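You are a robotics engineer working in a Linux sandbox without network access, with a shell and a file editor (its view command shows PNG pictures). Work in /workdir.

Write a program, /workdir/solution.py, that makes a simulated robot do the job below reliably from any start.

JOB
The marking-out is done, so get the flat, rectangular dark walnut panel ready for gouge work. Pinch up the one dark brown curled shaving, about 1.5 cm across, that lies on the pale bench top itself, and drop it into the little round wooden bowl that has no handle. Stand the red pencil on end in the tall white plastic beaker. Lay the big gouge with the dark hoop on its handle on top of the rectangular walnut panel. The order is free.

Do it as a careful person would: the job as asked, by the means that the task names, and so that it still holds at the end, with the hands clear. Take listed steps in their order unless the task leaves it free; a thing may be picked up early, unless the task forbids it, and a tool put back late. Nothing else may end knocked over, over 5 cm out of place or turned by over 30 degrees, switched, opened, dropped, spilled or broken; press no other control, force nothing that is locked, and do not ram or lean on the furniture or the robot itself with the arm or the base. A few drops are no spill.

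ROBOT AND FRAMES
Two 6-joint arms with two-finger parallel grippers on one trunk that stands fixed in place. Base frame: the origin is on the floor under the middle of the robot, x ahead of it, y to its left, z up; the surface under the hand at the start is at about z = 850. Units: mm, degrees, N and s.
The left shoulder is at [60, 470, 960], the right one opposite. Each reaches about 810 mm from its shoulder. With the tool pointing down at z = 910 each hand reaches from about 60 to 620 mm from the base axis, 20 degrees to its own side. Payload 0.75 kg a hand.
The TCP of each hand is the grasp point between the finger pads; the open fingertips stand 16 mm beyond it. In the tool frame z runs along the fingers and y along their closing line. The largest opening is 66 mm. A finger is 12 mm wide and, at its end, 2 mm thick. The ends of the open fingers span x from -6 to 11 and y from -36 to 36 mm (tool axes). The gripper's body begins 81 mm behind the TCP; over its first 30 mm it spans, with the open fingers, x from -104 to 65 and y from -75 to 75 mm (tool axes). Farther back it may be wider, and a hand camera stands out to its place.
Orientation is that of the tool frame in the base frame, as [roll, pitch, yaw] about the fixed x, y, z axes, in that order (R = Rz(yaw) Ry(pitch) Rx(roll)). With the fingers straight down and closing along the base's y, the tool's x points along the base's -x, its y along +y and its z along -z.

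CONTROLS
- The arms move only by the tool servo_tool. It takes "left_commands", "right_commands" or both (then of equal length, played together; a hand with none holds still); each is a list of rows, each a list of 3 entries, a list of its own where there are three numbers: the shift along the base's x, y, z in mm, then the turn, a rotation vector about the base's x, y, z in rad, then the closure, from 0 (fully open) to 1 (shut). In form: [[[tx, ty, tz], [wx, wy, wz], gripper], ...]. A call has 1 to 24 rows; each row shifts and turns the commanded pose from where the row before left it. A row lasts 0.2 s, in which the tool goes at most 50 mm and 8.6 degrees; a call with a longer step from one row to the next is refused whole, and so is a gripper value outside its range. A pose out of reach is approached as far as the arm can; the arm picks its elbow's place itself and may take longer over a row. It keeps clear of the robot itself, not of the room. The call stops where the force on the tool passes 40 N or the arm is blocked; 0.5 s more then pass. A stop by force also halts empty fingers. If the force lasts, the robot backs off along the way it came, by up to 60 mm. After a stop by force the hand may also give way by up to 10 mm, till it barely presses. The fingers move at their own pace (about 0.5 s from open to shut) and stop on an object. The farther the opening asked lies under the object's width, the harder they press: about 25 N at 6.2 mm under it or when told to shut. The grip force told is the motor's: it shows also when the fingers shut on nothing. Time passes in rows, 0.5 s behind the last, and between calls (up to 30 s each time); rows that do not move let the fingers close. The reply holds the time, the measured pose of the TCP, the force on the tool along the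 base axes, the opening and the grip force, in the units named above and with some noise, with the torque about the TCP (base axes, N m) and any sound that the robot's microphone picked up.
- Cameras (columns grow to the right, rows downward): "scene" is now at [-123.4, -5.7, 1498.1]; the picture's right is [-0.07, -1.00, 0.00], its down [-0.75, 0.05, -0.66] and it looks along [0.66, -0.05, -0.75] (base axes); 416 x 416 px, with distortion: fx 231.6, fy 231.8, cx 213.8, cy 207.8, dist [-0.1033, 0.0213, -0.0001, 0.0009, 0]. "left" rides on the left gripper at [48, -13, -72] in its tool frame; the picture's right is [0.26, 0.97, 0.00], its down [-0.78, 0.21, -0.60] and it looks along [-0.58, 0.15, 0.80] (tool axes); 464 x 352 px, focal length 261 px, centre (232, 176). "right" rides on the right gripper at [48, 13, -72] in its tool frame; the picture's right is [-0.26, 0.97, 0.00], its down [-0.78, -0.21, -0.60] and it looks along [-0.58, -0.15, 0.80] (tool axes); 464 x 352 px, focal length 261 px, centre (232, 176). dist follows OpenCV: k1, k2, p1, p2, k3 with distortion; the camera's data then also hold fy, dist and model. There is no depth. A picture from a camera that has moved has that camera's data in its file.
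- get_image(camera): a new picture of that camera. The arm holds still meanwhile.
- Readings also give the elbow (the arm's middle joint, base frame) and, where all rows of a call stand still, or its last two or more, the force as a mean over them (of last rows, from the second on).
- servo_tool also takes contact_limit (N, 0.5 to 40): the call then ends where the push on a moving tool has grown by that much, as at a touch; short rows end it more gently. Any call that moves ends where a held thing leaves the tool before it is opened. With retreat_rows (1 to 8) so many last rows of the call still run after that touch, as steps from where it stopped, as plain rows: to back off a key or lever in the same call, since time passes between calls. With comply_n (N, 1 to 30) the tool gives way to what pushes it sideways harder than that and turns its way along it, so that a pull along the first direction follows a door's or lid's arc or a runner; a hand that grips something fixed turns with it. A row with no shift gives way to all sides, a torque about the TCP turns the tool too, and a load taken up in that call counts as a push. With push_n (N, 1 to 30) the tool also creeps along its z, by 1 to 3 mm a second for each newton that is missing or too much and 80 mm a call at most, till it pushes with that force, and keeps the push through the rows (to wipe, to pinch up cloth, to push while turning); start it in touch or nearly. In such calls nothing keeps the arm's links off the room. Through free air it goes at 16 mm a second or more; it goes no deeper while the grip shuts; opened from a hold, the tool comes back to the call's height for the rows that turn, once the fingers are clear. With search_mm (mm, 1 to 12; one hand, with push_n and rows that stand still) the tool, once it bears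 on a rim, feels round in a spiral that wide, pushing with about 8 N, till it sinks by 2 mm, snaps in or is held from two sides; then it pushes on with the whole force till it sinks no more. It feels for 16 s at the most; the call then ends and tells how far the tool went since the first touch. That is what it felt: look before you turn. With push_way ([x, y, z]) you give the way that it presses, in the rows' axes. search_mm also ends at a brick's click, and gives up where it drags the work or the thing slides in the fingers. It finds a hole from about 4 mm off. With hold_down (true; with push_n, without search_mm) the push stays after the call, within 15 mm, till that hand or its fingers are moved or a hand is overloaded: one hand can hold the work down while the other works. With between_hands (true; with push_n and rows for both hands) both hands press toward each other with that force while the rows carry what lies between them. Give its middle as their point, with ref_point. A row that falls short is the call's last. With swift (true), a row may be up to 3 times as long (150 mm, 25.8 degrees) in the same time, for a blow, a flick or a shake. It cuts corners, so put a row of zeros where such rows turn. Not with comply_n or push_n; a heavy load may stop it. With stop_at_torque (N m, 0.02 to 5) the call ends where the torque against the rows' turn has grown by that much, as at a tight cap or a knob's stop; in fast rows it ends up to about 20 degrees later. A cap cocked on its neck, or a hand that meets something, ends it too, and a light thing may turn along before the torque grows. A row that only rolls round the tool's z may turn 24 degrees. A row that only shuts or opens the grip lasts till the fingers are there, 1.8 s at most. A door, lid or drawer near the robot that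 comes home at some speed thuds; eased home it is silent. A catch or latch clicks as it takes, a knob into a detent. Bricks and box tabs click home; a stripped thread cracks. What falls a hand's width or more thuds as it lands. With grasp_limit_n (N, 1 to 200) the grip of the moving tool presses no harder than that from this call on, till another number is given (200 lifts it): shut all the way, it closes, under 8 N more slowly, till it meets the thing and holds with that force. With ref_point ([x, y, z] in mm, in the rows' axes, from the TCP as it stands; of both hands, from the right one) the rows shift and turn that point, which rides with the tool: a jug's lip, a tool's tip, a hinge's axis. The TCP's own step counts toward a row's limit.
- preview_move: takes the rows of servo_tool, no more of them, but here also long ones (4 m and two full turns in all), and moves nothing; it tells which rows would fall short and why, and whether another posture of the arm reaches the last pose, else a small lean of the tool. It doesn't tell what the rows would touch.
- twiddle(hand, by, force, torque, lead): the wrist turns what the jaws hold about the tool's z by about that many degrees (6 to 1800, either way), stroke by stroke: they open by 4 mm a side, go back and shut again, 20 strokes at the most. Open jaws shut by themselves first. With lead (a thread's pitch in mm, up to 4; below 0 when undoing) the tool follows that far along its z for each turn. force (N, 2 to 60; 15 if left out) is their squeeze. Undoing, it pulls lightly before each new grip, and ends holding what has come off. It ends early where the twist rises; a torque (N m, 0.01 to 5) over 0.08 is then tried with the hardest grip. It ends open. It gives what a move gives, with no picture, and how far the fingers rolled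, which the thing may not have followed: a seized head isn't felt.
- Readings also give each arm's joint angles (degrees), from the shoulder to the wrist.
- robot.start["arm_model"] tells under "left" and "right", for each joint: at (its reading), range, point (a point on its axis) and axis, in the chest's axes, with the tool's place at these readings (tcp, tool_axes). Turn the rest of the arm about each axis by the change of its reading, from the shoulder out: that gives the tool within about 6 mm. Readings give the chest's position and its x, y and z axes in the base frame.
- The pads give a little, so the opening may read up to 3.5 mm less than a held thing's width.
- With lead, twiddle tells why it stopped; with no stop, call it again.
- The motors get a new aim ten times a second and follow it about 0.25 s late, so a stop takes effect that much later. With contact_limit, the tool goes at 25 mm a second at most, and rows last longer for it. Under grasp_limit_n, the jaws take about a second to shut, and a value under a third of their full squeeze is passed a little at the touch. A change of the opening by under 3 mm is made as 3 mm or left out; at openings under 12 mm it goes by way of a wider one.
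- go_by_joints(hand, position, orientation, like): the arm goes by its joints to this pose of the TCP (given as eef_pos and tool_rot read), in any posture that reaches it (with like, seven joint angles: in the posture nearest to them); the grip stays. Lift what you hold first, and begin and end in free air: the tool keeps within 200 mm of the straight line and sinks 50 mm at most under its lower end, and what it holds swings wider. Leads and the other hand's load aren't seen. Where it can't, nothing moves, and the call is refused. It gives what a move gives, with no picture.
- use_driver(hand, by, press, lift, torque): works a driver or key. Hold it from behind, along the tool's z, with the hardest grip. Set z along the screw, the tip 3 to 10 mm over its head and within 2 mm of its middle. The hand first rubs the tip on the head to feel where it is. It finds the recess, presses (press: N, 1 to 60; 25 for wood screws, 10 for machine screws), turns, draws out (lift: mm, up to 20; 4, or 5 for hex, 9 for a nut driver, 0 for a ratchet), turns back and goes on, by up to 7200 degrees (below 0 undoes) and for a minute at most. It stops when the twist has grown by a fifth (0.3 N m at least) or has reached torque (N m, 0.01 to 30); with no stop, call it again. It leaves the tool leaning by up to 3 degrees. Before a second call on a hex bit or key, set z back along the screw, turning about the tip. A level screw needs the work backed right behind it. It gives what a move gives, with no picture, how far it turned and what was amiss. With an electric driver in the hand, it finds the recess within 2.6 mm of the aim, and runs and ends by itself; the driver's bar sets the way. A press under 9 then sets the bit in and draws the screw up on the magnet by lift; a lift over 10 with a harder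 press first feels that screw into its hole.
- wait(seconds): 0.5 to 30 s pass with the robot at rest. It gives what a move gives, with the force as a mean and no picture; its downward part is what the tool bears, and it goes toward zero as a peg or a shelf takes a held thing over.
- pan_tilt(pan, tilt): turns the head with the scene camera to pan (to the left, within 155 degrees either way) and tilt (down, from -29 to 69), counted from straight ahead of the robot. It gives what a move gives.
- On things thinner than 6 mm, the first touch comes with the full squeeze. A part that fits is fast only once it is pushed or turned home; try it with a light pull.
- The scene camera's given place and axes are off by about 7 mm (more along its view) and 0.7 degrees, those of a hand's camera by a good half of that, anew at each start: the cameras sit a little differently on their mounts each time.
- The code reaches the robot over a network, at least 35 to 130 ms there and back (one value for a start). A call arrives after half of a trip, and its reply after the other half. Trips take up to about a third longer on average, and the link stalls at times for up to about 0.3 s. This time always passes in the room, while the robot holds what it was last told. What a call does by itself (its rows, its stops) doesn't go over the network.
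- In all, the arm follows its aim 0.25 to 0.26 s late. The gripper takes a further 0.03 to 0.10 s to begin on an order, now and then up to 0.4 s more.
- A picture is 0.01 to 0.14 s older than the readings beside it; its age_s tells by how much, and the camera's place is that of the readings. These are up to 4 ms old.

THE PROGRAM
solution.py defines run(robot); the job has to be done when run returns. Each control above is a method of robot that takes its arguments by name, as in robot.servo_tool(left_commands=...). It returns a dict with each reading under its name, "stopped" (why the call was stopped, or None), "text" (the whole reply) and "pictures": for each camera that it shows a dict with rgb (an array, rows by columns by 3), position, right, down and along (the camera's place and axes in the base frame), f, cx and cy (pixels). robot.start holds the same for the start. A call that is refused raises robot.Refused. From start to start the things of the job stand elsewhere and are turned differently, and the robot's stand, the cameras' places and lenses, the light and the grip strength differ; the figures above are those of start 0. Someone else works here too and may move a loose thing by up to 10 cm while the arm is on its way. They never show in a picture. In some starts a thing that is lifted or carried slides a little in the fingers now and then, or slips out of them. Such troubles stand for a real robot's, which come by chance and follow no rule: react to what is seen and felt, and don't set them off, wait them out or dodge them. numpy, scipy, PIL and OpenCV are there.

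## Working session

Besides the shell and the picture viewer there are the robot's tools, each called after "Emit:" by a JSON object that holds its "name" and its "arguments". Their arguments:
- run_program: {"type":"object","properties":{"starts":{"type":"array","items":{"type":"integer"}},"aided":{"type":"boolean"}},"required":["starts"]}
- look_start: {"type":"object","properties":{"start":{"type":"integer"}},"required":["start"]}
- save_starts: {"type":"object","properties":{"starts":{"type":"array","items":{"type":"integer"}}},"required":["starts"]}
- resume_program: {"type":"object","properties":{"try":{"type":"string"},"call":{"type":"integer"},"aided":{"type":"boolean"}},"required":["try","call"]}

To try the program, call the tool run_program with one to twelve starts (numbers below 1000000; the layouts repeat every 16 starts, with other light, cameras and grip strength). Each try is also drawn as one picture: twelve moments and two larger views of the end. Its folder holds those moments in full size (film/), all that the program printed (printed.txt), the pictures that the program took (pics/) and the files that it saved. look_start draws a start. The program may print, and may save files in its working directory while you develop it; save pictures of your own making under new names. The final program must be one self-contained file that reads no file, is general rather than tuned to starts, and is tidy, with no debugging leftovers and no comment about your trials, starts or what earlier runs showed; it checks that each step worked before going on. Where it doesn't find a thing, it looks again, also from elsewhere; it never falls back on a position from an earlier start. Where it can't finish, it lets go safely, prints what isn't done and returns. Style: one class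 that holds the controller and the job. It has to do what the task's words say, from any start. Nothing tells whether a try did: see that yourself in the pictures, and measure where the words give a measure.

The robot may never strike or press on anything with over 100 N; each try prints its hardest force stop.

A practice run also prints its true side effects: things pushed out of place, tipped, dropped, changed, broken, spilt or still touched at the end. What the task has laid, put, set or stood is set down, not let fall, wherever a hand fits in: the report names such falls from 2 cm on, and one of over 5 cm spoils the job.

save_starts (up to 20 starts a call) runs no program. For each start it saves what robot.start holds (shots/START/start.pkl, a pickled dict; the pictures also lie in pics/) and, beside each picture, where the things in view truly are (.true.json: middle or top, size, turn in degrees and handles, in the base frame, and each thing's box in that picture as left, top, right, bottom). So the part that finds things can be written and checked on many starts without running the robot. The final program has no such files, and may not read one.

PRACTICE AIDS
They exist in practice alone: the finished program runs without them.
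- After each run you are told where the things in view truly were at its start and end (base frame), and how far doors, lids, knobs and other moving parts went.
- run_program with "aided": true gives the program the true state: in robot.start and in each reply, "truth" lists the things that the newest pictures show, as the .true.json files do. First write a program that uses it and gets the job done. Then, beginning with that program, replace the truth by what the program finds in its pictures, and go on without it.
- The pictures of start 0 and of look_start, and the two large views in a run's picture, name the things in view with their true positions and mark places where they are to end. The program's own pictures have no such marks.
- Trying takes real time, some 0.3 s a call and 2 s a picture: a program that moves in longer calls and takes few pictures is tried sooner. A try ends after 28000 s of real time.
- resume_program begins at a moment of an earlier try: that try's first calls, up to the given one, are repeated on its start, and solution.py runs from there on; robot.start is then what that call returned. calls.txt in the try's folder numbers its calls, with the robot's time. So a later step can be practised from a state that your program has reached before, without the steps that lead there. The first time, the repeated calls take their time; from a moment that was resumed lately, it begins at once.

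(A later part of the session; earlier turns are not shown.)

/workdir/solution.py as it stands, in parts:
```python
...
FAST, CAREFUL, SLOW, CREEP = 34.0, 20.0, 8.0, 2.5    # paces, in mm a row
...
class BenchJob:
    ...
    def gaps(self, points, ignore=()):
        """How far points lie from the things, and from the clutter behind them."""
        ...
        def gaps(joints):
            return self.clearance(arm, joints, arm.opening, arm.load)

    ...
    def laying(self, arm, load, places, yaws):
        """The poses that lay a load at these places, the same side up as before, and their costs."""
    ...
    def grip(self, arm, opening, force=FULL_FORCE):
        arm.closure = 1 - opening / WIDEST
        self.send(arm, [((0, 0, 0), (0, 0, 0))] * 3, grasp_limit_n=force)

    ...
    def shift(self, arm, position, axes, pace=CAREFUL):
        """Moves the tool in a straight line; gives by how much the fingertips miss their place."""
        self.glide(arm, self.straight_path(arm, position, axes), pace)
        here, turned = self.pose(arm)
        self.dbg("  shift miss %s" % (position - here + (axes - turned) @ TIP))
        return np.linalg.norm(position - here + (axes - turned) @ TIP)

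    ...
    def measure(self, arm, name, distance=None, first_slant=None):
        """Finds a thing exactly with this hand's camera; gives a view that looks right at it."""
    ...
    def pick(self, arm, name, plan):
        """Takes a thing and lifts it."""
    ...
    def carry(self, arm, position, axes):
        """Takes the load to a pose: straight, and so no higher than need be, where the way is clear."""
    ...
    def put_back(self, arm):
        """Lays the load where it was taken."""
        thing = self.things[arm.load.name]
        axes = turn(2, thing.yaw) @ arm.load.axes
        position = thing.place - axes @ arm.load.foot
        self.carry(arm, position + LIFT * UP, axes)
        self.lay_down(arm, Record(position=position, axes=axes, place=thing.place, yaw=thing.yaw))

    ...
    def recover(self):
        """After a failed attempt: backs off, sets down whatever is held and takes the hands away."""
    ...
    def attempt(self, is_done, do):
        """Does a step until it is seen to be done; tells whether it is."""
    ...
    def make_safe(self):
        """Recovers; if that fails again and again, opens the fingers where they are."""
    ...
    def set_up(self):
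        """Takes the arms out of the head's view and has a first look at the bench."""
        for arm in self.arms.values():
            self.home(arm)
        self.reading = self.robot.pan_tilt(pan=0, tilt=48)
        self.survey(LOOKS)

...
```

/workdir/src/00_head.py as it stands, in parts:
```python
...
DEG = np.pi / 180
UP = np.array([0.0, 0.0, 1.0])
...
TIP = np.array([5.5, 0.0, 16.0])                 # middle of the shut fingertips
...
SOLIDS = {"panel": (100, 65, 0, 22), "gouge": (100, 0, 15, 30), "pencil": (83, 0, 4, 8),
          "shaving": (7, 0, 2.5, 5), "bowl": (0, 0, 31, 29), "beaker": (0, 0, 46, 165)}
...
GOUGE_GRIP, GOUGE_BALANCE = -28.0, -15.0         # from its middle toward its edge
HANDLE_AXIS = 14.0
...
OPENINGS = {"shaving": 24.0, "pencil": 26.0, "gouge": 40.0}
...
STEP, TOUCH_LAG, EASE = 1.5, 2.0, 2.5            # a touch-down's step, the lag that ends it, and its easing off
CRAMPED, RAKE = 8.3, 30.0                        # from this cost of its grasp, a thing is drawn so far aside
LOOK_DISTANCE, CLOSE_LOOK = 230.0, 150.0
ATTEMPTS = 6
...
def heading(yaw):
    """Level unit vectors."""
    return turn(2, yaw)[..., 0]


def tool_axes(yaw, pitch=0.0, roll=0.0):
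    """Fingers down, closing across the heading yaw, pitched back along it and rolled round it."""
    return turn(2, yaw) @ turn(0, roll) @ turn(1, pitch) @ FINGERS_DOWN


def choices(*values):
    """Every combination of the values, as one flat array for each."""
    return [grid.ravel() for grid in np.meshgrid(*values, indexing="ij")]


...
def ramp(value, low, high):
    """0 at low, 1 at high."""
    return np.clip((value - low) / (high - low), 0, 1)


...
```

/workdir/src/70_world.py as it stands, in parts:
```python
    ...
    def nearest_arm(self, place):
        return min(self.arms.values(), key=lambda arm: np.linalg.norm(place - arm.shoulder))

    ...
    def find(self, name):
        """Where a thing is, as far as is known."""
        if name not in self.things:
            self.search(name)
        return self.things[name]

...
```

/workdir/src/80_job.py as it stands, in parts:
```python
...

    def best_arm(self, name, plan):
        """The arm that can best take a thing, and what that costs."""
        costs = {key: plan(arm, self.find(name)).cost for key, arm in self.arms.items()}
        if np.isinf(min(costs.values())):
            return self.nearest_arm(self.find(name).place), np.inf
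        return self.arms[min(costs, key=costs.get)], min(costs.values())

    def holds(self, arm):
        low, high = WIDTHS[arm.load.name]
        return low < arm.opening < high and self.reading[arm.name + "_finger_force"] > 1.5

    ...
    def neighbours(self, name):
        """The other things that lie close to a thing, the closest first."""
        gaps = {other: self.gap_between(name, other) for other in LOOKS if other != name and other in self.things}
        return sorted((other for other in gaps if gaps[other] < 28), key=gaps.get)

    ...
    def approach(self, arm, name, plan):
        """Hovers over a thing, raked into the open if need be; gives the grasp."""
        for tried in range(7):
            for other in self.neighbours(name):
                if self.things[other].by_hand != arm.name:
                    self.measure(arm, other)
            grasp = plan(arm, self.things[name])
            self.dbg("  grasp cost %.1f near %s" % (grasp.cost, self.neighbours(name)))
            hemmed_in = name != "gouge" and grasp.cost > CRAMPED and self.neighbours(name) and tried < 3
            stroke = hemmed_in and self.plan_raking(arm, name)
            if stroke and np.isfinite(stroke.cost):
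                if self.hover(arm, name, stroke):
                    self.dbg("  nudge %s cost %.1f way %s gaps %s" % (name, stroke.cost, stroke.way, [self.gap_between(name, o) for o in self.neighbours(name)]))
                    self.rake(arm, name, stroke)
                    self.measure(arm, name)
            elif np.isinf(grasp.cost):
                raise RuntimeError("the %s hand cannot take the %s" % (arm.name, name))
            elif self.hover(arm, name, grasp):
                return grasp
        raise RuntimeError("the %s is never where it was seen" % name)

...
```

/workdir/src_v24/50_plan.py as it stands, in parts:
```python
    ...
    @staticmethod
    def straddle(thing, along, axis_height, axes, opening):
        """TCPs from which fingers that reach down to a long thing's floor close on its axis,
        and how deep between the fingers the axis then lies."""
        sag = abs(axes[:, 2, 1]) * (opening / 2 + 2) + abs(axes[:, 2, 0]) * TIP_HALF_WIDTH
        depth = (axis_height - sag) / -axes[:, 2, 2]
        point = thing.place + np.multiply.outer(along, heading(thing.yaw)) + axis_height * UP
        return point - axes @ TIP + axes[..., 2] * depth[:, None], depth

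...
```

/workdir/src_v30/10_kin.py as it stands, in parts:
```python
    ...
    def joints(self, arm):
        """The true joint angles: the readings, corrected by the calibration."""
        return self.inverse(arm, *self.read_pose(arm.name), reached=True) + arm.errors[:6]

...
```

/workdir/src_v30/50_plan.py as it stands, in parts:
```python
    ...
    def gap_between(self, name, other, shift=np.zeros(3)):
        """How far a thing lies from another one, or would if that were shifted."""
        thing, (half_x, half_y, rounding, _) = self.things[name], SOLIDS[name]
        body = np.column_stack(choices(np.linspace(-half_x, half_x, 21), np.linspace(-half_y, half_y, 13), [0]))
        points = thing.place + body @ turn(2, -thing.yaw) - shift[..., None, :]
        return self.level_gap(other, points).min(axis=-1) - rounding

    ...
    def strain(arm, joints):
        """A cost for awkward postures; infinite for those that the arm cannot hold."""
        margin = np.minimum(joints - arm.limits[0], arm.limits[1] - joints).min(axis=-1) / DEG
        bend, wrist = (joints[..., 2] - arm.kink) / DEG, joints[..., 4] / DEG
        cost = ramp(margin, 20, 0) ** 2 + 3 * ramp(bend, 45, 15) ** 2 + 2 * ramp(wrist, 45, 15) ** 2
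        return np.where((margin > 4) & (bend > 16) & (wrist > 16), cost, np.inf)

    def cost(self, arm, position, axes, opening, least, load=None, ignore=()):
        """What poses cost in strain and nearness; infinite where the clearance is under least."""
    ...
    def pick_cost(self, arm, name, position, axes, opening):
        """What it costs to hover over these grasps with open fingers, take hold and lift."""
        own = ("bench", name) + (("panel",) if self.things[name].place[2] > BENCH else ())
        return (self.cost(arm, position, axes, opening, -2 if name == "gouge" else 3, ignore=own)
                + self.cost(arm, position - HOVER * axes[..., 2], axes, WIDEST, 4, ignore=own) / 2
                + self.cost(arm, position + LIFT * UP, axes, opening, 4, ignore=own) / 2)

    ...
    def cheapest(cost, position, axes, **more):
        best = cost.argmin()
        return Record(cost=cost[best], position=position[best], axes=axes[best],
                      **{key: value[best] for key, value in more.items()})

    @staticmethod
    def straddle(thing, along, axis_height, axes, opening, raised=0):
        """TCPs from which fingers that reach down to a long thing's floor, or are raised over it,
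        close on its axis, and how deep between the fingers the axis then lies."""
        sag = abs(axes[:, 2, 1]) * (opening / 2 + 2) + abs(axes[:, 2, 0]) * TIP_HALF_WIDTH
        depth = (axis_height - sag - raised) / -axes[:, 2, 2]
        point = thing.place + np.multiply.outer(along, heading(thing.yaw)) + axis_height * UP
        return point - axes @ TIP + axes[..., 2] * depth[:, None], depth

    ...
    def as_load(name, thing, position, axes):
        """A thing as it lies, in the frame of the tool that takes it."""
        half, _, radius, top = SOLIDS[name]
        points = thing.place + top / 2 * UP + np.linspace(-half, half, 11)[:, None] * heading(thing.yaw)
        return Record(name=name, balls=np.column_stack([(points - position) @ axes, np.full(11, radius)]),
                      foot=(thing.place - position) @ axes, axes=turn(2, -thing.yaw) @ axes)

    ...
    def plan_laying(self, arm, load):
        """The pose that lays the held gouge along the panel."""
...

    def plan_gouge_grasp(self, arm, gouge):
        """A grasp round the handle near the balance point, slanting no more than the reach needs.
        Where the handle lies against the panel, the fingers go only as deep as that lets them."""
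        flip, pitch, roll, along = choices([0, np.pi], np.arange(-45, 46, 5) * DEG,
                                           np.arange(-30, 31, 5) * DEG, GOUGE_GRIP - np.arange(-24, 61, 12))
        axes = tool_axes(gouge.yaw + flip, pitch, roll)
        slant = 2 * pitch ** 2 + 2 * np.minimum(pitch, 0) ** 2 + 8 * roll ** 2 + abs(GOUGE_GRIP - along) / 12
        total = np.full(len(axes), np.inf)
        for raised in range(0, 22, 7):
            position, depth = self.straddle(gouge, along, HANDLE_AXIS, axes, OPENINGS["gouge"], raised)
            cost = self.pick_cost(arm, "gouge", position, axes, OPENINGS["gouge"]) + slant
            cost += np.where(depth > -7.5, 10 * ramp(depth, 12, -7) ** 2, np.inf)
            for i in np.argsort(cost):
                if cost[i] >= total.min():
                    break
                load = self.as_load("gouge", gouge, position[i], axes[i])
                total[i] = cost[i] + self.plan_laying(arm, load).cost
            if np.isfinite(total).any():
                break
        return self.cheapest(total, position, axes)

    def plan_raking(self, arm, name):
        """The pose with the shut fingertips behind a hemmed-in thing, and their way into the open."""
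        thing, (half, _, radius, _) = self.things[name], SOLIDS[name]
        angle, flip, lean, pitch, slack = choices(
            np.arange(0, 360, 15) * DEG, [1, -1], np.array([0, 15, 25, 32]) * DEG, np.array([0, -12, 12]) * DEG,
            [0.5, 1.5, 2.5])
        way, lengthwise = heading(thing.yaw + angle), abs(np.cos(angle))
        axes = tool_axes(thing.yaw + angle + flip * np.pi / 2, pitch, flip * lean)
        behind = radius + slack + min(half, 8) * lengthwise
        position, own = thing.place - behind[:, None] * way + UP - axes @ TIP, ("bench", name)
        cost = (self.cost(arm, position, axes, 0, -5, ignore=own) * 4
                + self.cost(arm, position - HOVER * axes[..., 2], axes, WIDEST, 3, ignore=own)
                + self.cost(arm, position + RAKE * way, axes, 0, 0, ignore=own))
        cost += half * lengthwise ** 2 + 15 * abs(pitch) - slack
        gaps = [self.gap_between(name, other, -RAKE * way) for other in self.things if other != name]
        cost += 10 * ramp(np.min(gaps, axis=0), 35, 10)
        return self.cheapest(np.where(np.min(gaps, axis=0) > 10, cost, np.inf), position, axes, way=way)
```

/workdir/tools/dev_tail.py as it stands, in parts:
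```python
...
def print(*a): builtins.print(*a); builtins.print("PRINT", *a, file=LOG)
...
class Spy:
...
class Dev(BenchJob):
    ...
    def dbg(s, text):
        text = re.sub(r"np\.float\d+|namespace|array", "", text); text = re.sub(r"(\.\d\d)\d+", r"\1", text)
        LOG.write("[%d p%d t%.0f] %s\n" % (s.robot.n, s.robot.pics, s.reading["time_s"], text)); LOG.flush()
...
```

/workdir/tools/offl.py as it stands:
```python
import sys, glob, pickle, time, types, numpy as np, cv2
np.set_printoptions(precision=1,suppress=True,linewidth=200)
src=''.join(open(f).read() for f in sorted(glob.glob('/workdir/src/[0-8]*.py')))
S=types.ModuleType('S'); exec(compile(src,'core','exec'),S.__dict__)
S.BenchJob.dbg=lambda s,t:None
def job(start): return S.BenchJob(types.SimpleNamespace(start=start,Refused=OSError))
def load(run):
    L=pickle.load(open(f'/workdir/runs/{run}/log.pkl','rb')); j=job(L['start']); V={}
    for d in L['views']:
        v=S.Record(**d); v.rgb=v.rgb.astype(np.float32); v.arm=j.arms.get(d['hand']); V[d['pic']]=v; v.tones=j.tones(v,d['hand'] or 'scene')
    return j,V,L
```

View /workdir/viz/m.png

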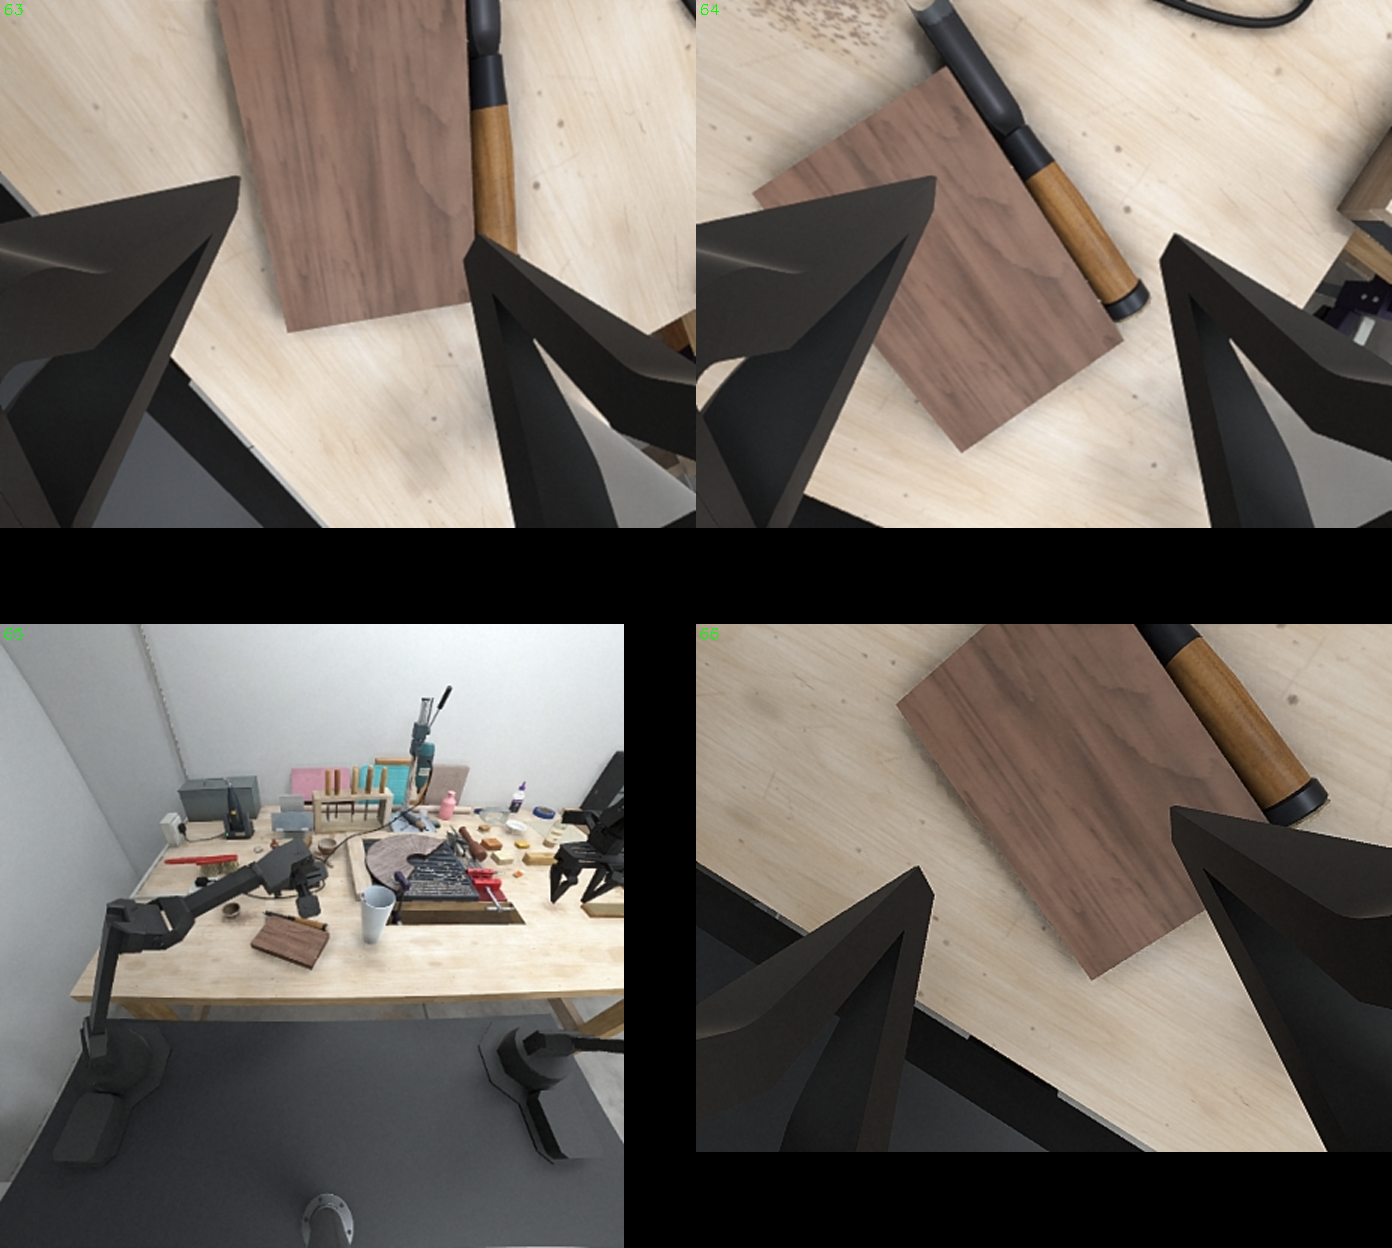

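```bash
cd /workdir; python tools/sum.py 024 | grep start214 | cut -c1-900; grep -v 'shift miss\|  step \|  head' runs/024_start214/log.txt | cut -c1-170 | awk '/lay_gouge/{f=1} f' | head -24
cat > tools/t_bend2.py <<'E'
import sys,glob,pickle
sys.path.insert(0,'tools')
from offl import *
for d in sorted(glob.glob('runs/02[346]_*')):
    L=pickle.load(open(d+'/log.pkl','rb')); j=job(L['start']); o=[]
    for n,k,kw,r in L['calls']:
        if k!='servo_tool': continue
        name='left' if 'left_commands' in kw else 'right'
        j.reading=r; a=j.arms[name]; q=j.joints(a); b=(q[2]-a.kink)/S.DEG
        if b<36: o.append('%d%s:b%.0f,z%.0f,F%.0f'%(n,name[0],b,r[name+'_eef_pos'][2],np.linalg.norm(r[name+'_wrist_force'])))
    if o: print(d,' '.join(o)[:400])
E
python tools/t_bend2.py
```

```text
024_start214 |shav0 w3.9z-0.1 |shav1 s2.73 |penc0 red0 w6.6z1.9 held(1.00,0.5,10) |penc1 red197 |goug0 w28.1z1.4 <(left hand): the held thing left the tool> |goug1 <the left hand cannot take the gouge> |goug2 <the left hand cannot take the gouge> |goug3 <the left hand cannot take the gouge> |goug4 <the left hand cannot take the gouge> |goug5 <the left hand cannot take the gouge> |goug6 |shav0 s3.22 |penc0 red201 |goug0 <the left hand cannot take the gouge> |goug1 <the left hand cannot take the gouge> |goug2 <the left hand cannot take the gouge> |goug3 <the left hand cannot take the gouge> |goug4 <the left hand cannot take the gouge> |goug5 <the left hand cannot take the gouge> |goug6 <Not done: the gouge
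[101 p23 t190] == lay_gouge_on_panel 0
[106 p24 t209]   hand panel (fit=(0.84), place=([421.5,  99. , 850. ]), yaw=(1.16), seen=(0.91))
[108 p25 t213]   hand gouge (fit=(0.67), place=([571.5,  66. , 850. ]), yaw=(1.71), seen=(0.86))
[115 p27 t234]   hand gouge (fit=(0.70), place=([571.5,  68. , 850. ]), yaw=(1.71), seen=(0.87))
[124 p27 t244]   eased 0.0 F [-6.4, 4.7, 2.5] xy [ 1.2 -0.3]
[125 p27 t246]   gripped gouge width 28.1 force 21.2 off [ 1.2 -0.3  1.4] F [8.4, -6.8, 5.2]
   STOP {'left_eef_pos': [432.0, 73.3, 933.9], 'left_wrist_force': [-3.9, 2.7, -1.7], 'left_width': 0.0, 'left_finger_force': 16.4, 'right_eef_pos': [271.8, -483.3, 1162.
PRINT A step failed: stopped in row 12 (left hand): the held thing left the tool; the commanded pose is now the measured one
[135 p28 t264] == lay_gouge_on_panel 1
[138 p29 t274]   hand panel (fit=(0.82), place=([420.5,  99. , 850. ]), yaw=(1.16), seen=(0.91))
[140 p30 t276]   hand gouge (fit=(0.62), place=([505.5,  90. , 850. ]), yaw=(1.17), seen=(0.77))
[142 p31 t279]   hand gouge (fit=(0.81), place=([505.5,  90. , 850. ]), yaw=(1.17), seen=(0.99))
PRINT A step failed: the left hand cannot take the gouge
[150 p33 t294] == lay_gouge_on_panel 2
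[153 p34 t303]   hand panel (fit=(0.83), place=([421.5,  99. , 850. ]), yaw=(1.16), seen=(0.91))
[155 p35 t306]   hand gouge (fit=(0.77), place=([505.5,  91. , 850. ]), yaw=(1.17), seen=(0.95))
PRINT A step failed: the left hand cannot take the gouge
[163 p37 t323] == lay_gouge_on_panel 3
[166 p38 t332]   hand panel (fit=(0.83), place=([420.5,  99. , 850. ]), yaw=(1.16), seen=(0.92))
[168 p39 t335]   hand gouge (fit=(0.81), place=([505.5,  90. , 850. ]), yaw=(1.17), seen=(0.99))
PRINT A step failed: the left hand cannot take the gouge
[176 p41 t350] == lay_gouge_on_panel 4
[179 p42 t359]   hand panel (fit=(0.83), place=([421.5,  99. , 850. ]), yaw=(1.15), seen=(0.92))
[181 p43 t363]   hand gouge (fit=(0.74), place=([504.5,  90. , 850. ]), yaw=(1.17), seen=(0.91))
runs/023_start203 108r:b27,z992,F14 110r:b35,z946,F32 141r:b23,z988,F26 144r:b35,z958,F34 213l:b32,z890,F10
runs/023_start204 167l:b35,z925,F11
runs/023_start205 59r:b34,z1043,F24
runs/023_start207 122r:b20,z1176,F13 123r:b25,z1181,F30 154l:b32,z1081,F10 155l:b27,z1170,F10 160l:b34,z882,F30 161l:b36,z870,F5 162l:b35,z862,F29 163l:b35,z862,F21 164l:b35,z862,F18 165l:b35,z862,F19 166l:b35,z862,F23 167l:b35,z862,F7 168l:b35,z862,F16 169l:b35,z862,F24 170l:b31,z894,F11
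runs/023_start208 102l:b24,z1148,F25 136r:b27,z1148,F32 153l:b35,z1145,F11 239l:b25,z1145,F29 285l:b26,z1144,F29 319r:b27,z1149,F32 340l:b36,z1154,F24
runs/023_start210 42l:b27,z966,F33 47l:b34,z941,F8 48l:b34,z946,F14 53l:b35,z943,F24 71r:b30,z905,F12 73r:b29,z904,F3
runs/023_start211 119r:b35,z879,F9 122r:b36,z866,F11 130r:b31,z907,F9 131r:b28,z963,F33 132r:b27,z1017,F11 133r:b25,z1074,F17 134r:b22,z1134,F15 135r:b32,z1047,F7
runs/024_start215 24l:b34,z1022,F29 48r:b27,z1143,F14 75l:b30,z1009,F32 162l:b36,z1034,F31 196l:b27,z1039,F25 202l:b32,z1030,F30 250l:b34,z1048,F29 293l:b31,z1036,F29
runs/024_start219 114r:b26,z989,F16 116r:b33,z948,F16 186l:b34,z888,F10
runs/024_start220 193l:b35,z917,F10
runs/026_start214 134l:b36,z913,F11
runs/026_start215 38l:b26,z963,F36 43l:b34,z942,F11 44l:b34,z944,F10 61r:b32,z991,F28 129l:b31,z916,F12
runs/026_start49 179r:b34,z921,F10
```

```bash
cd /workdir; for d in runs/026_* runs/024_*; do echo -n "${d:5} "; awk '/== /{s=$5} /grasp cost/{printf "%s:%s%s ", substr(s,1,12), $6, $8}' $d/log.txt; echo; done | cut -c1-200; cat tools/t_plan.py | head -40; cat tools/t_cramp.py | head -40
```

```text
026_start13 put_shaving_:0.3[] stand_pencil:2.2[] lay_gouge_on:0.9[] lay_gouge_on:0.8[] 
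026_start208 put_shaving_:0.2[] stand_pencil:0.1[] stand_pencil:2.2[] lay_gouge_on:0.8[] 
026_start214 put_shaving_:1.3[] put_shaving_:0.1[] stand_pencil:4.1[] lay_gouge_on:2.1[] 
026_start215 put_shaving_:0.2[] stand_pencil:3.1[] lay_gouge_on:2.1[] 
026_start49 put_shaving_:0.0[] stand_pencil:0.0[] stand_pencil:2.2[] lay_gouge_on:1.5[] 
026_start68 put_shaving_:2.4['panel'] stand_pencil:2.2[] lay_gouge_on:1.8[] 
024_start208 
024_start212 
024_start213 
024_start214 
024_start215 
024_start216 
024_start217 
024_start218 
024_start219 
024_start220 
024_start221 
024_start222 
import sys; sys.path.insert(0,'tools')
from offl import *
import json
np.set_printoptions(precision=0)
N={'panel':'walnut panel','gouge':'hooped carving gouge','pencil':'pencil','bowl':'small wooden bowl','beaker':'white plastic beaker'}
for s in range(16):
    d=pickle.load(open(f'shots/{s}/start.pkl','rb')); j=job(d); T={t['name']:t for t in json.load(open(f'shots/{s}/pics/000_scene.true.json'))['things']}
    for n in N: j.things[n]=S.Record(place=np.array(T[N[n]]['centre'][:2]+[850.]),yaw=np.radians(T[N[n]]['yaw']))
    o='%2d'%s; t0=time.time()
    g,h=min([(j.plan_gouge_grasp(arm,j.things['gouge']),h) for h,arm in j.arms.items()],key=lambda a:a[0].cost); o+=' | G%s %.1f'%(h[0],g.cost)
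    o+=' | drop %.1f'%j.plan_drop(j.arms['left']).cost
    p=j.things['pencil']; arm=j.arms['right']
    g=j.plan_pencil_grasp(arm,p); o+=' | P %.1f'%(g.cost)
    if np.isfinite(g.cost):
        i=j.plan_insertion(arm,j.as_load('pencil',p,g.position,g.axes)); q=j.inverse(arm,i.position,i.axes)
        o+=' a%.0f gp %.0f ins %s gap %.0f'%(np.degrees(np.arccos(-g.axes[2,2])),j.clearance(arm,j.inverse(arm,g.position,g.axes),26,None,('bench','pencil')),np.degrees(q)[3:],j.clearance(arm,q,18,None,("inside beaker","pencil")))
    if g.cost>6:
        g,arm=min([(j.plan_middle_grasp(arm,p),arm) for h,arm in j.arms.items()],key=lambda a:a[0].cost)
        b=j.plan_better_place(arm,j.as_load('pencil',p,g.position,g.axes),j.make_view(d['pictures']['scene']))
        o+=' | M%s %.1f -> %.1f %s %.0f -> %s %.0f P %.1f'%(arm.name[0],g.cost,b.cost,p.place[:2],np.degrees(p.yaw),b.place[:2],np.degrees(b.yaw),j.plan_pencil_grasp(j.arms['right'],b).cost)
    print(o,'%.1fs'%(time.time()-t0))
import sys; sys.path.insert(0,'tools')
from offl import *
R=S.Record; D=S.DEG
st=pickle.load(open('shots/0/start.pkl','rb')); j=job(st); a=j.arms['left']
print(S.tool_axes(0,20*D)[:,2])
for blocker in ('bowl','panel'):
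  for bearing in (180,90,-90,0):
    for rel in (0,45,90):
        o=[]
        for gap in (9,12,15,18,22,26,32):
            b=R(place=np.array([520,350,850.]) if blocker=='bowl' else np.array([380,200,850.]),yaw=0.0); r=31 if blocker=='bowl' else (100 if bearing%180==0 else 65)
            sh=R(place=b.place+S.heading(bearing*D)*(r+gap),yaw=(bearing+rel)*D); j.things={blocker:b,'shaving':sh}
            g=j.plan_shaving_grasp(a,sh); sk=S.wrap(np.arctan2(g.axes[1,1],g.axes[0,1])-np.pi/2-sh.yaw,np.pi)/D
            o.append('%5.1f(%3.0f)'%(g.cost,sk))
        for gap in (3,5,8,12):
            j.things['shaving'].place=b.place+S.heading(bearing*D)*(r+gap); n=j.plan_raking(a,'shaving'); o.append('R%.0f'%n.cost)
        print(blocker,bearing,rel,*o,n.way,n.axes[:,2].round(2))
```

```bash
cd /workdir; cp -r src src_v37; python tools/t_plan.py > /tmp/plan_before.txt 2>&1 &
cd /workdir; sleep 3; python - <<'E'
import re
p='src/50_plan.py'; s=open(p).read()
s=s.replace("""        cost = ramp(margin, 20, 0) ** 2 + 3 * ramp(bend, 45, 15) ** 2 + 2 * ramp(wrist, 45, 15) ** 2
        return np.where((margin > 4) & (bend > 16) & (wrist > 16), cost, np.inf)""",
"""        cost = ramp(margin, 20, 0) ** 2 + 3 * ramp(bend, 46, 22) ** 2 + 2 * ramp(wrist, 45, 15) ** 2
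        return np.where((margin > 4) & (bend > 24) & (wrist > 16), cost, np.inf)""")
s=s.replace('''        """The pose with the shut fingertips behind a hemmed-in thing, and their way into the open."""
        thing, (half, _, radius, _) = self.things[name], SOLIDS[name]
''','''        """The pose with the shut fingertips behind a hemmed-in thing, and their way into the open.
        The gouge's handle stands higher than the panel, so for that they start at the panel's height."""
        thing, (half, _, radius, _) = self.things[name], SOLIDS[name]
        middle = thing.place + (GOUGE_GRIP * heading(thing.yaw) + SOLIDS["panel"][3] * UP) * (name == "gouge")
''')
s=s.replace("position, own = thing.place - behind[:, None] * way + UP - axes @ TIP","position, own = middle - behind[:, None] * way + UP - axes @ TIP")
open(p,'w').write(s)
p='src/80_job.py'; s=open(p).read()
s=s.replace('''        """The arm that can best take a thing, and what that costs."""
        costs = {key: plan(arm, self.find(name)).cost for key, arm in self.arms.items()}
        if np.isinf(min(costs.values())):
            return self.nearest_arm(self.find(name).place), np.inf
        return self.arms[min(costs, key=costs.get)], min(costs.values())
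''','''        """The arm that can best take a thing (the nearer one if it is hemmed in), and the least cost."""
        costs = {key: plan(arm, self.find(name)).cost for key, arm in self.arms.items()}
        least = min(costs.values())
        if np.isinf(least) or self.hemmed_in(name, least):
            return self.nearest_arm(self.things[name].place), least
        return self.arms[min(costs, key=costs.get)], least

    def hemmed_in(self, name, grasp_cost):
        return grasp_cost > CRAMPED and bool(self.neighbours(name))
''')
s=s.replace('''            hemmed_in = name != "gouge" and grasp.cost > CRAMPED and self.neighbours(name) and tried < 3
            stroke = hemmed_in and self.plan_raking(arm, name)
''','''            stroke = tried < 3 and self.hemmed_in(name, grasp.cost) and self.plan_raking(arm, name)
''')
open(p,'w').write(s)
E
wait; python tools/t_plan.py > /tmp/plan_after.txt 2>&1; paste -d'\n' /tmp/plan_before.txt /tmp/plan_after.txt | cut -c1-170
```

```text
 0 | Gl 0.6 | drop 1.9 | P inf | Mr 0.1 -> 5.7 [285. -53.] 75 -> [365. -53.] 135 P 2.2 0.5s
 0 | Gl 0.6 | drop 1.9 | P inf | Mr 0.1 -> 5.7 [285. -53.] 75 -> [365. -53.] 135 P 2.2 0.4s
 1 | Gr 1.3 | drop 1.9 | P inf | Mr 0.0 -> 5.6 [274. -10.] 67 -> [274. -10.] 97 P 2.7 0.3s
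 1 | Gr 1.3 | drop 1.9 | P inf | Mr 0.0 -> 5.6 [274. -10.] 67 -> [274. -10.] 97 P 2.7 0.3s
 2 | Gl 1.0 | drop 3.8 | P 4.7 a25 gp 30 ins [  59.   71. -108.] gap 4 0.1s
 2 | Gl 1.1 | drop 4.3 | P 5.2 a25 gp 30 ins [  59.   71. -108.] gap 4 0.0s
 3 | Gr 2.9 | drop 1.9 | P 3.5 a35 gp 34 ins [ 47.  47. -75.] gap 9 0.0s
 3 | Gr 3.3 | drop 1.9 | P 3.5 a35 gp 34 ins [ 47.  47. -75.] gap 9 0.0s
 4 | Gl 1.6 | drop 1.9 | P 2.2 a35 gp 34 ins [ 46.  56. -79.] gap 9 0.1s
 4 | Gl 1.7 | drop 1.9 | P 2.2 a35 gp 34 ins [ 46.  56. -79.] gap 9 0.1s
 5 | Gl 1.5 | drop 1.9 | P 2.7 a35 gp 34 ins [ 48.  59. -86.] gap 9 0.1s
 5 | Gl 1.6 | drop 1.9 | P 2.7 a35 gp 34 ins [ 48.  59. -86.] gap 9 0.1s
 6 | Gl 2.1 | drop 1.9 | P 4.1 a30 gp 46 ins [ 53.  49. -80.] gap 7 0.0s
 6 | Gl 2.2 | drop 1.9 | P 4.1 a30 gp 46 ins [ 53.  49. -80.] gap 7 0.1s
 7 | Gl 2.1 | drop 2.4 | P 3.5 a30 gp 17 ins [ 54.  54. -86.] gap 7 0.1s
 7 | Gl 2.4 | drop 3.0 | P 3.5 a30 gp 17 ins [ 54.  54. -86.] gap 7 0.1s
 8 | Gl 1.4 | drop 1.9 | P 2.2 a35 gp 34 ins [ 47.  56. -81.] gap 9 0.0s
 8 | Gl 1.4 | drop 1.9 | P 2.2 a35 gp 34 ins [ 47.  56. -81.] gap 9 0.1s
 9 | Gr 2.1 | drop 1.9 | P 6.0 a25 gp 57 ins [  62.   62. -103.] gap 4 | Mr 0.0 -> 5.0 [278. -82.] -113 -> [278. -82.] -83 P 2.4 0.4s
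 9 | Gr 2.2 | drop 1.9 | P 6.0 a25 gp 57 ins [  62.   62. -103.] gap 4 | Mr 0.0 -> 5.0 [278. -82.] -113 -> [278. -82.] -83 P 2.4 0.4s
10 | Gr 1.3 | drop 1.9 | P 3.3 a30 gp 46 ins [ 57.  52. -91.] gap 7 0.1s
10 | Gr 1.4 | drop 1.9 | P 3.3 a30 gp 46 ins [ 57.  52. -91.] gap 7 0.1s
11 | Gl 2.0 | drop 1.9 | P inf | Ml 0.1 -> 6.8 [329.   7.] 101 -> [329. 207.] 86 P 2.3 0.2s
11 | Gl 2.0 | drop 1.9 | P inf | Ml 0.1 -> 6.8 [329.   7.] 101 -> [329. 207.] 86 P 2.3 0.2s
12 | Gl 2.5 | drop 1.9 | P 8.1 a25 gp 10 ins [  62.   64. -105.] gap 4 | Mr 0.1 -> 5.1 [289. -22.] -135 -> [329. -22.] -165 P 2.2 0.4s
12 | Gl 2.6 | drop 1.9 | P 8.1 a25 gp 10 ins [  62.   64. -105.] gap 4 | Mr 0.1 -> 5.1 [289. -22.] -135 -> [329. -22.] -165 P 2.2 0.4s
13 | Gl 0.8 | drop 1.9 | P 2.2 a35 gp 34 ins [ 47.  57. -81.] gap 9 0.1s
13 | Gl 0.8 | drop 1.9 | P 2.2 a35 gp 34 ins [ 47.  57. -81.] gap 9 0.1s
14 | Gr 1.3 | drop 1.9 | P 2.5 a35 gp 29 ins [ 49.  59. -88.] gap 9 0.1s
14 | Gr 1.4 | drop 1.9 | P 2.5 a35 gp 29 ins [ 49.  59. -88.] gap 9 0.1s
15 | Gl 2.6 | drop 1.9 | P 6.2 a25 gp 57 ins [  59.   71. -101.] gap 4 | Mr 0.5 -> 4.8 [ 283. -223.] -137 -> [ 283. -223.] -92 P 2.2 0.7s
15 | Gl 2.9 | drop 1.9 | P 6.2 a25 gp 57 ins [  59.   71. -101.] gap 4 | Mr 0.5 -> 4.8 [ 283. -223.] -137 -> [ 283. -223.] -92 P 2.2 0.7s
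```

```bash
cd /workdir; cat > tools/t_grake.py <<'E'
import sys; sys.path.insert(0,'tools')
from offl import *
import json
np.set_printoptions(precision=0)
R=S.Record; D=S.DEG
N={'panel':'walnut panel','gouge':'hooped carving gouge','bowl':'small wooden bowl','beaker':'white plastic beaker'}
rng=np.random.default_rng(1)
for s in range(int(sys.argv[1]),16,2):
    d=pickle.load(open(f'shots/{s}/start.pkl','rb')); j=job(d); T={t['name']:t for t in json.load(open(f'shots/{s}/pics/000_scene.true.json'))['things']}
    for n in N: j.things[n]=R(place=np.array(T[N[n]]['centre'][:2]+[850.]),yaw=np.radians(T[N[n]]['yaw']))
    p=j.things['panel']; g0=j.things['gouge']; o='%2d panel %s %.0f gouge %s'%(s,p.place[:2],p.yaw/D,g0.place[:2])
    for side in (90,270,0,180):
      if side in (0,180) and (g0.place-p.place)@S.heading(p.yaw+side*D)<60: continue
      for flip in (0,1):
        out=S.heading(p.yaw+side*D); yaw=p.yaw+(side+90+180*flip)*D
        j.things['gouge']=g=R(place=p.place+out*((65 if side%180 else 100)+15+1)+S.heading(yaw)*rng.uniform(-20,40),yaw=yaw)
        if min(j.gap_between('gouge',n) for n in ('bowl','beaker'))<0: continue
        arm,c=j.best_arm('gouge',j.plan_gouge_grasp); o+=' | %s%.0f'%(arm.name[0],c)
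        if j.hemmed_in('gouge',c):
            r=j.plan_raking(arm,'gouge'); o+=' R%.0f'%r.cost
            if np.isfinite(r.cost):
                g.place=g.place+27*r.way; o+='>%.1f'%j.plan_gouge_grasp(arm,g).cost
    print(o,flush=True)
E
python tools/t_grake.py 0 > /tmp/a.txt & python tools/t_grake.py 1 > /tmp/b.txt; wait; sort -n /tmp/a.txt /tmp/b.txt
```

```text
 0 panel [320. 197.] -144 gouge [522.  42.] | l9 R7>0.4 | l10 R7>0.4 | l8 | l8 | l6 | l6
 1 panel [421. -11.] -100 gouge [545. -45.] | r17 R21>1.8 | rinf R24>2.0 | l7 | l7
 2 panel [410.  87.] 96 gouge [544.  15.] | l7 | l7 | l10 R11>0.8 | l9 R7>0.5 | r9 R7>1.5 | r8
 3 panel [321. 138.] -114 gouge [570.  -2.] | l9 R7>0.4 | l9 R7>0.4 | l8 | l8
 4 panel [367. 134.] -1 gouge [553. 107.] | l7 | l7 | l8 R7>0.4 | l9 R7>0.4 | l6 | l6
 5 panel [332. 128.] 155 gouge [548.  48.] | l7 | l8 | l7 | l7 | l6 | l12 R7>1.5
 6 panel [422.  97.] 66 gouge [569.  65.] | l8 | l8 | linf R22>3.6 | linf R21>3.2
 7 panel [431. 105.] 88 gouge [589. 133.] | l7 | l7 | l15 R21>2.3 | l13 R10>1.0
 8 panel [401. 101.] -93 gouge [557.  76.] | linf R11>1.4 | l18 R11>1.4 | l7 | l7
 9 panel [420.   2.] 91 gouge [532. -95.] | l7 | r7 | linf R106>3.9 | linf R45>3.0 | r7 | r8
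10 panel [337. 112.] -85 gouge [543. -66.] | l8 | l8 | l7 | r8 | l7 | l6
11 panel [448.  85.] -82 gouge [605. 112.] | l15 R14>2.2 | l16 R15>1.8 | l7 | l7
12 panel [343. 145.] -174 gouge [561.  50.] | l8 R7>0.4 | l9 R7>0.4 | l7 | l7 | l5 | l7
13 panel [346. 200.] -168 gouge [543. 129.] | l8 | l8 | l7 | l8 | l9 R8>0.7 | l10 R7>0.7
14 panel [417.  -1.] -88 gouge [549. -89.] | linf Rinf | l19 R22>2.5 | l7 | r7 | r9 R7>2.0 | r6
15 panel [319.  39.] -70 gouge [546.  13.] | l8 | l8 | l7 | r7 | r7 | r6
```

```bash
cd /workdir; cat tools/exp_tight.py; python - <<'E'
p='src/80_job.py'; s=open(p).read()
a=s.index('    def best_arm'); b=s.index('    def holds')
s=s[:a]+'''    def hemmed_in(self, name, grasp_cost):
        return grasp_cost > CRAMPED[name] and bool(self.neighbours(name))

    def best_arm(self, name, plan):
        """The arm that can best take a thing, or else rake it free; and the least cost of a grasp."""
        thing = self.find(name)
        costs = {key: plan(arm, thing).cost for key, arm in self.arms.items()}
        hemmed_in = self.hemmed_in(name, min(costs.values()))

        def rank(arm):
            return (hemmed_in and self.plan_raking(arm, name).cost, costs[arm.name],
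                    np.linalg.norm(thing.place - arm.shoulder))

        return min(self.arms.values(), key=rank), min(costs.values())

'''+s[b:]
open(p,'w').write(s)
p='src/00_head.py'; s=open(p).read()
s=s.replace('''CRAMPED, RAKE = 8.3, 30.0                        # from this cost of its grasp, a thing is drawn so far aside
''','''CRAMPED = {"shaving": 8.3, "pencil": 8.3, "gouge": 4.5}    # from this cost of its grasp, a thing is raked free
RAKE = 30.0                                      # by a stroke of this length
''')
open(p,'w').write(s)
p='src/50_plan.py'; s=open(p).read()
a=s.index('    def plan_gouge_grasp'); b=s.index('    def plan_raking')
s=s[:a]+'''    def plan_gouge_grasp(self, arm, gouge):
        """A grasp round the handle near the balance point, slanting no more than the reach needs."""
        flip, pitch, roll, along = choices([0, np.pi], np.arange(-45, 46, 5) * DEG,
                                           np.arange(-30, 31, 5) * DEG, GOUGE_GRIP - np.arange(-24, 61, 12))
        axes = tool_axes(gouge.yaw + flip, pitch, roll)
        position, depth = self.straddle(gouge, along, HANDLE_AXIS, axes, OPENINGS["gouge"])
        cost = self.pick_cost(arm, "gouge", position, axes, OPENINGS["gouge"]) + 10 * ramp(depth, 12, -7) ** 2
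        cost += 2 * pitch ** 2 + 2 * np.minimum(pitch, 0) ** 2 + 8 * roll ** 2 + abs(GOUGE_GRIP - along) / 12
        total = np.full(len(cost), np.inf)
        for i in np.argsort(cost):
            if cost[i] >= total.min():
                break
            total[i] = cost[i] + self.plan_laying(arm, self.as_load("gouge", gouge, position[i], axes[i])).cost
        return self.cheapest(total, position, axes)

'''+s[b:]
s=s.replace('''    def straddle(thing, along, axis_height, axes, opening, raised=0):
        """TCPs from which fingers that reach down to a long thing's floor, or are raised over it,
        close on its axis, and how deep between the fingers the axis then lies."""''','''    def straddle(thing, along, axis_height, axes, opening):
        """TCPs from which fingers that reach down to a long thing's floor close on its axis,
        and how deep between the fingers the axis then lies."""''').replace("(axis_height - sag - raised)","(axis_height - sag)")
open(p,'w').write(s)
E
python tools/t_grake.py 0 > /tmp/a.txt & python tools/t_grake.py 1 > /tmp/b.txt; wait; sort -n /tmp/a.txt /tmp/b.txt
```

```text
def run(robot):
    s = Dev(Spy(robot)); rng = np.random.default_rng(int(abs(robot.start["left_eef_pos"][0] * 10)))
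    try:
        s.set_up(); s.find("bowl")
        for name, plan, n in (("shaving", s.plan_shaving_grasp, 3), ("pencil", s.plan_middle_grasp, 2)):
          arm, _ = s.best_arm(name, plan)
          if name == "pencil": arm = s.arms["left"]
          s.measure(arm, "panel"); s.measure(arm, name)
          for k in range(n + 1):
            try:
                s.dbg("== exp_%s %d" % (name, k))
                s.pick(arm, name, plan); s.dbg("RES picked")
                if k == n: s.put_back(arm); break
                blocker = "panel"
                b = s.things[blocker]; gap = rng.uniform(0.5, 9) + SOLIDS[name][2]
                for _ in range(200):
                    rel = rng.integers(4) * np.pi / 2 if blocker == "panel" else rng.uniform(0, 7)
                    out = heading(b.yaw + rel); r = 31 if blocker == "bowl" else abs(np.cos(rel)) * 100 + abs(np.sin(rel)) * 65
                    place = b.place + out * (r + 36) + (heading(b.yaw + rel + np.pi / 2) * rng.uniform(-40, 40) if blocker == "panel" else 0)
                    yaws = b.yaw + rel + np.pi / 2 + np.array([0, np.pi]) + (rng.normal() * 0.4 if name == "shaving" else 0)
                    cost, position, axes = s.laying(arm, arm.load, np.array([place, place]), yaws)
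                    ang = b.yaw + rel; pa = np.array([tool_axes(ang + f * np.pi / 2, 0, f * 20 * DEG) for f in (1, -1)])
                    pp = place + 9 * out + UP - pa @ TIP
                    c2 = s.cost(arm, pp, pa, 0, 0, ignore=("bench", name)) + s.cost(arm, pp + 50 * UP, pa, 66, 0, ignore=("bench", name))
                    line = place + np.linspace(-1, 1, 9)[:, None] * SOLIDS[name][0] * heading(yaws[0])
                    if np.isfinite(cost.min() + c2.min()) and s.gaps(line, (name, blocker)).min() > 30 and line[:, 0].min() > 250: break
                else: s.dbg("RES no place"); s.put_back(arm); continue
                p = s.cheapest(cost, position, axes, yaw=yaws); p.place = place
                s.carry(arm, p.position + LIFT * UP, p.axes); s.lay_down(arm, p); s.measure(arm, name)
                d = s.level_gap(blocker, s.things[name].place) - gap
                st = s.cheapest(c2, pp, pa); st.position = st.position + s.things[name].place - place
                s.travel(arm, s.inverse(arm, st.position - HOVER * st.axes[:, 2], st.axes)); s.grip(arm, 0); s.touch_down(arm, st.position, st.axes)
                s.shift(arm, s.pose(arm)[0] - out * (d + 9 - 2 - SOLIDS[name][2]) - UP / 2, st.axes, CREEP); s.let_go(arm, 0, 45 * UP + 20 * out)
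                s.things[name].place = s.things[name].place - out * d
                s.measure(arm, name)
                s.dbg("RES set %s beside %s: surface gap %.1f out %s" % (name, blocker, s.gap_between(name, blocker), out))
            except RuntimeError as e:
                s.dbg("RES error %s" % e); s.recover(); s.measure(arm, name)
          s.recover()
    except Exception: print(traceback.format_exc()[-500:])
    pickle.dump(dict(views=s.saved, start=robot.start), open("log.pkl", "wb"))
 0 panel [320. 197.] -144 gouge [522.  42.] | l9 R7>0.4 | l10 R7>0.4 | l8 R7>0.4 | l8 R7>0.4 | l6 R7>0.7 | l6 R7>0.7
 1 panel [421. -11.] -100 gouge [545. -45.] | rinf R21>1.8 | rinf R24>2.0 | l7 R7>0.5 | l7 R7>0.9
 2 panel [410.  87.] 96 gouge [544.  15.] | l7 R7>0.4 | l7 R7>0.4 | l10 R11>0.8 | l9 R7>0.5 | r9 R7>1.5 | r8 R8>2.6
 3 panel [321. 138.] -114 gouge [570.  -2.] | l9 R7>0.4 | l9 R7>0.4 | l8 R7>0.4 | l8 R7>0.4
 4 panel [367. 134.] -1 gouge [553. 107.] | l7 R7>0.4 | l7 R7>0.4 | l8 R7>0.4 | l9 R7>0.4 | l6 R9>1.7 | l6 R7>0.8
 5 panel [332. 128.] 155 gouge [548.  48.] | l7 R7>0.4 | l8 R7>0.4 | l7 R7>0.4 | l7 R7>0.4 | l6 R8>1.6 | l12 R7>1.5
 6 panel [422.  97.] 66 gouge [569.  65.] | l8 R7>0.4 | l8 R7>0.4 | linf R22>3.6 | linf R21>3.2
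 7 panel [431. 105.] 88 gouge [589. 133.] | l7 R7>0.4 | l7 R7>0.4 | l15 R21>2.3 | l13 R10>1.0
 8 panel [401. 101.] -93 gouge [557.  76.] | linf R11>1.4 | linf R11>1.4 | l7 R7>0.4 | l7 R7>0.4
 9 panel [420.   2.] 91 gouge [532. -95.] | l7 R7>0.4 | r7 R7>0.4 | linf R106>3.9 | linf R45>3.0 | r7 R7>0.8 | r8 R7>0.7
10 panel [337. 112.] -85 gouge [543. -66.] | l8 R7>0.4 | l8 R7>0.4 | l7 R7>0.4 | l8 R7>0.4 | l7 R7>1.4 | r6 R7>2.0
11 panel [448.  85.] -82 gouge [605. 112.] | linf R14>2.2 | linf R15>1.8 | l7 R7>0.4 | l7 R7>0.4
12 panel [343. 145.] -174 gouge [561.  50.] | l8 R7>0.4 | l9 R7>0.4 | l7 R7>0.4 | l7 R7>0.4 | l5 R7>0.8 | l7 R7>0.7
13 panel [346. 200.] -168 gouge [543. 129.] | l8 R7>0.4 | l8 R7>0.4 | l7 R7>0.4 | l8 R7>0.4 | l9 R8>0.7 | l10 R7>0.7
14 panel [417.  -1.] -88 gouge [549. -89.] | rinf R99>3.8 | l19 R22>2.5 | l7 R7>0.4 | l7 R7>0.7 | r9 R7>2.0 | r6 R7>1.0
15 panel [319.  39.] -70 gouge [546.  13.] | l8 R7>0.5 | l8 R7>0.5 | l7 R7>0.4 | l7 R7>0.5 | r7 R7>1.1 | r6 R17>4.1
```

```bash
cd /workdir; cat > tools/exp_gfall.py <<'E'

def run(robot):
    s = Dev(Spy(robot)); rng = np.random.default_rng(int(abs(robot.start["left_eef_pos"][0] * 10)))
    try:
        s.set_up(); s.find("panel"); s.find("gouge"); g0 = s.things["gouge"].place.copy()
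        for k in range(4):
            try:
                s.dbg("== exp_drop %d" % k)
                arm, _ = s.best_arm("gouge", s.plan_gouge_grasp)
                s.measure(arm, "panel"); s.measure(arm, "gouge")
                s.pick(arm, "gouge", s.plan_gouge_grasp); b = s.things["panel"]
                for _ in range(300):
                    rel = rng.integers(4) * np.pi / 2; out = heading(b.yaw + rel)
                    if out @ (g0 - b.place) < 40: continue
                    r = abs(np.cos(rel)) * 100 + abs(np.sin(rel)) * 65
                    place = b.place + out * (r + rng.uniform(-4, 17)) + heading(b.yaw + rel + np.pi / 2) * rng.uniform(-40, 40) + rng.uniform(27, 45) * UP
                    yaws = b.yaw + rel + np.pi / 2 + np.array([0, np.pi]) + rng.normal() * 0.2
                    cost, position, axes = s.laying(arm, arm.load, np.array([place, place]), yaws)
                    line = place + np.linspace(-1, 1, 9)[:, None] * 100 * heading(yaws[0])
                    if cost.min() < 8 and s.gaps(line - 30 * UP, ("gouge", "panel")).min() > 30: break
                else: s.dbg("RES no place"); s.put_back(arm); continue
                p = s.cheapest(cost, position, axes)
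                s.carry(arm, p.position + 20 * UP, p.axes); s.shift(arm, p.position, p.axes, SLOW); s.grip(arm, 50); s.recover()
                s.measure(arm, "gouge")
                s.dbg("RES dropped: gap %.1f floor %.0f out %s" % (s.gap_between("gouge", "panel"), s.things["gouge"].place[2], out))
                s.placed.discard("gouge")
                s.dbg("RES done %s" % s.attempt(s.gouge_is_on_panel, s.lay_gouge_on_panel))
            except s.failures as e:
                s.dbg("RES error %s" % e); s.make_safe()
        s.recover()
    except Exception: print(traceback.format_exc()[-500:])
    pickle.dump(dict(views=s.saved, start=robot.start, calls=s.robot.calls), open("log.pkl", "wb"))
E
cat src/[0-8]*.py tools/dev_tail.py tools/exp_gfall.py > solution.py
```

```text
(no output)
```

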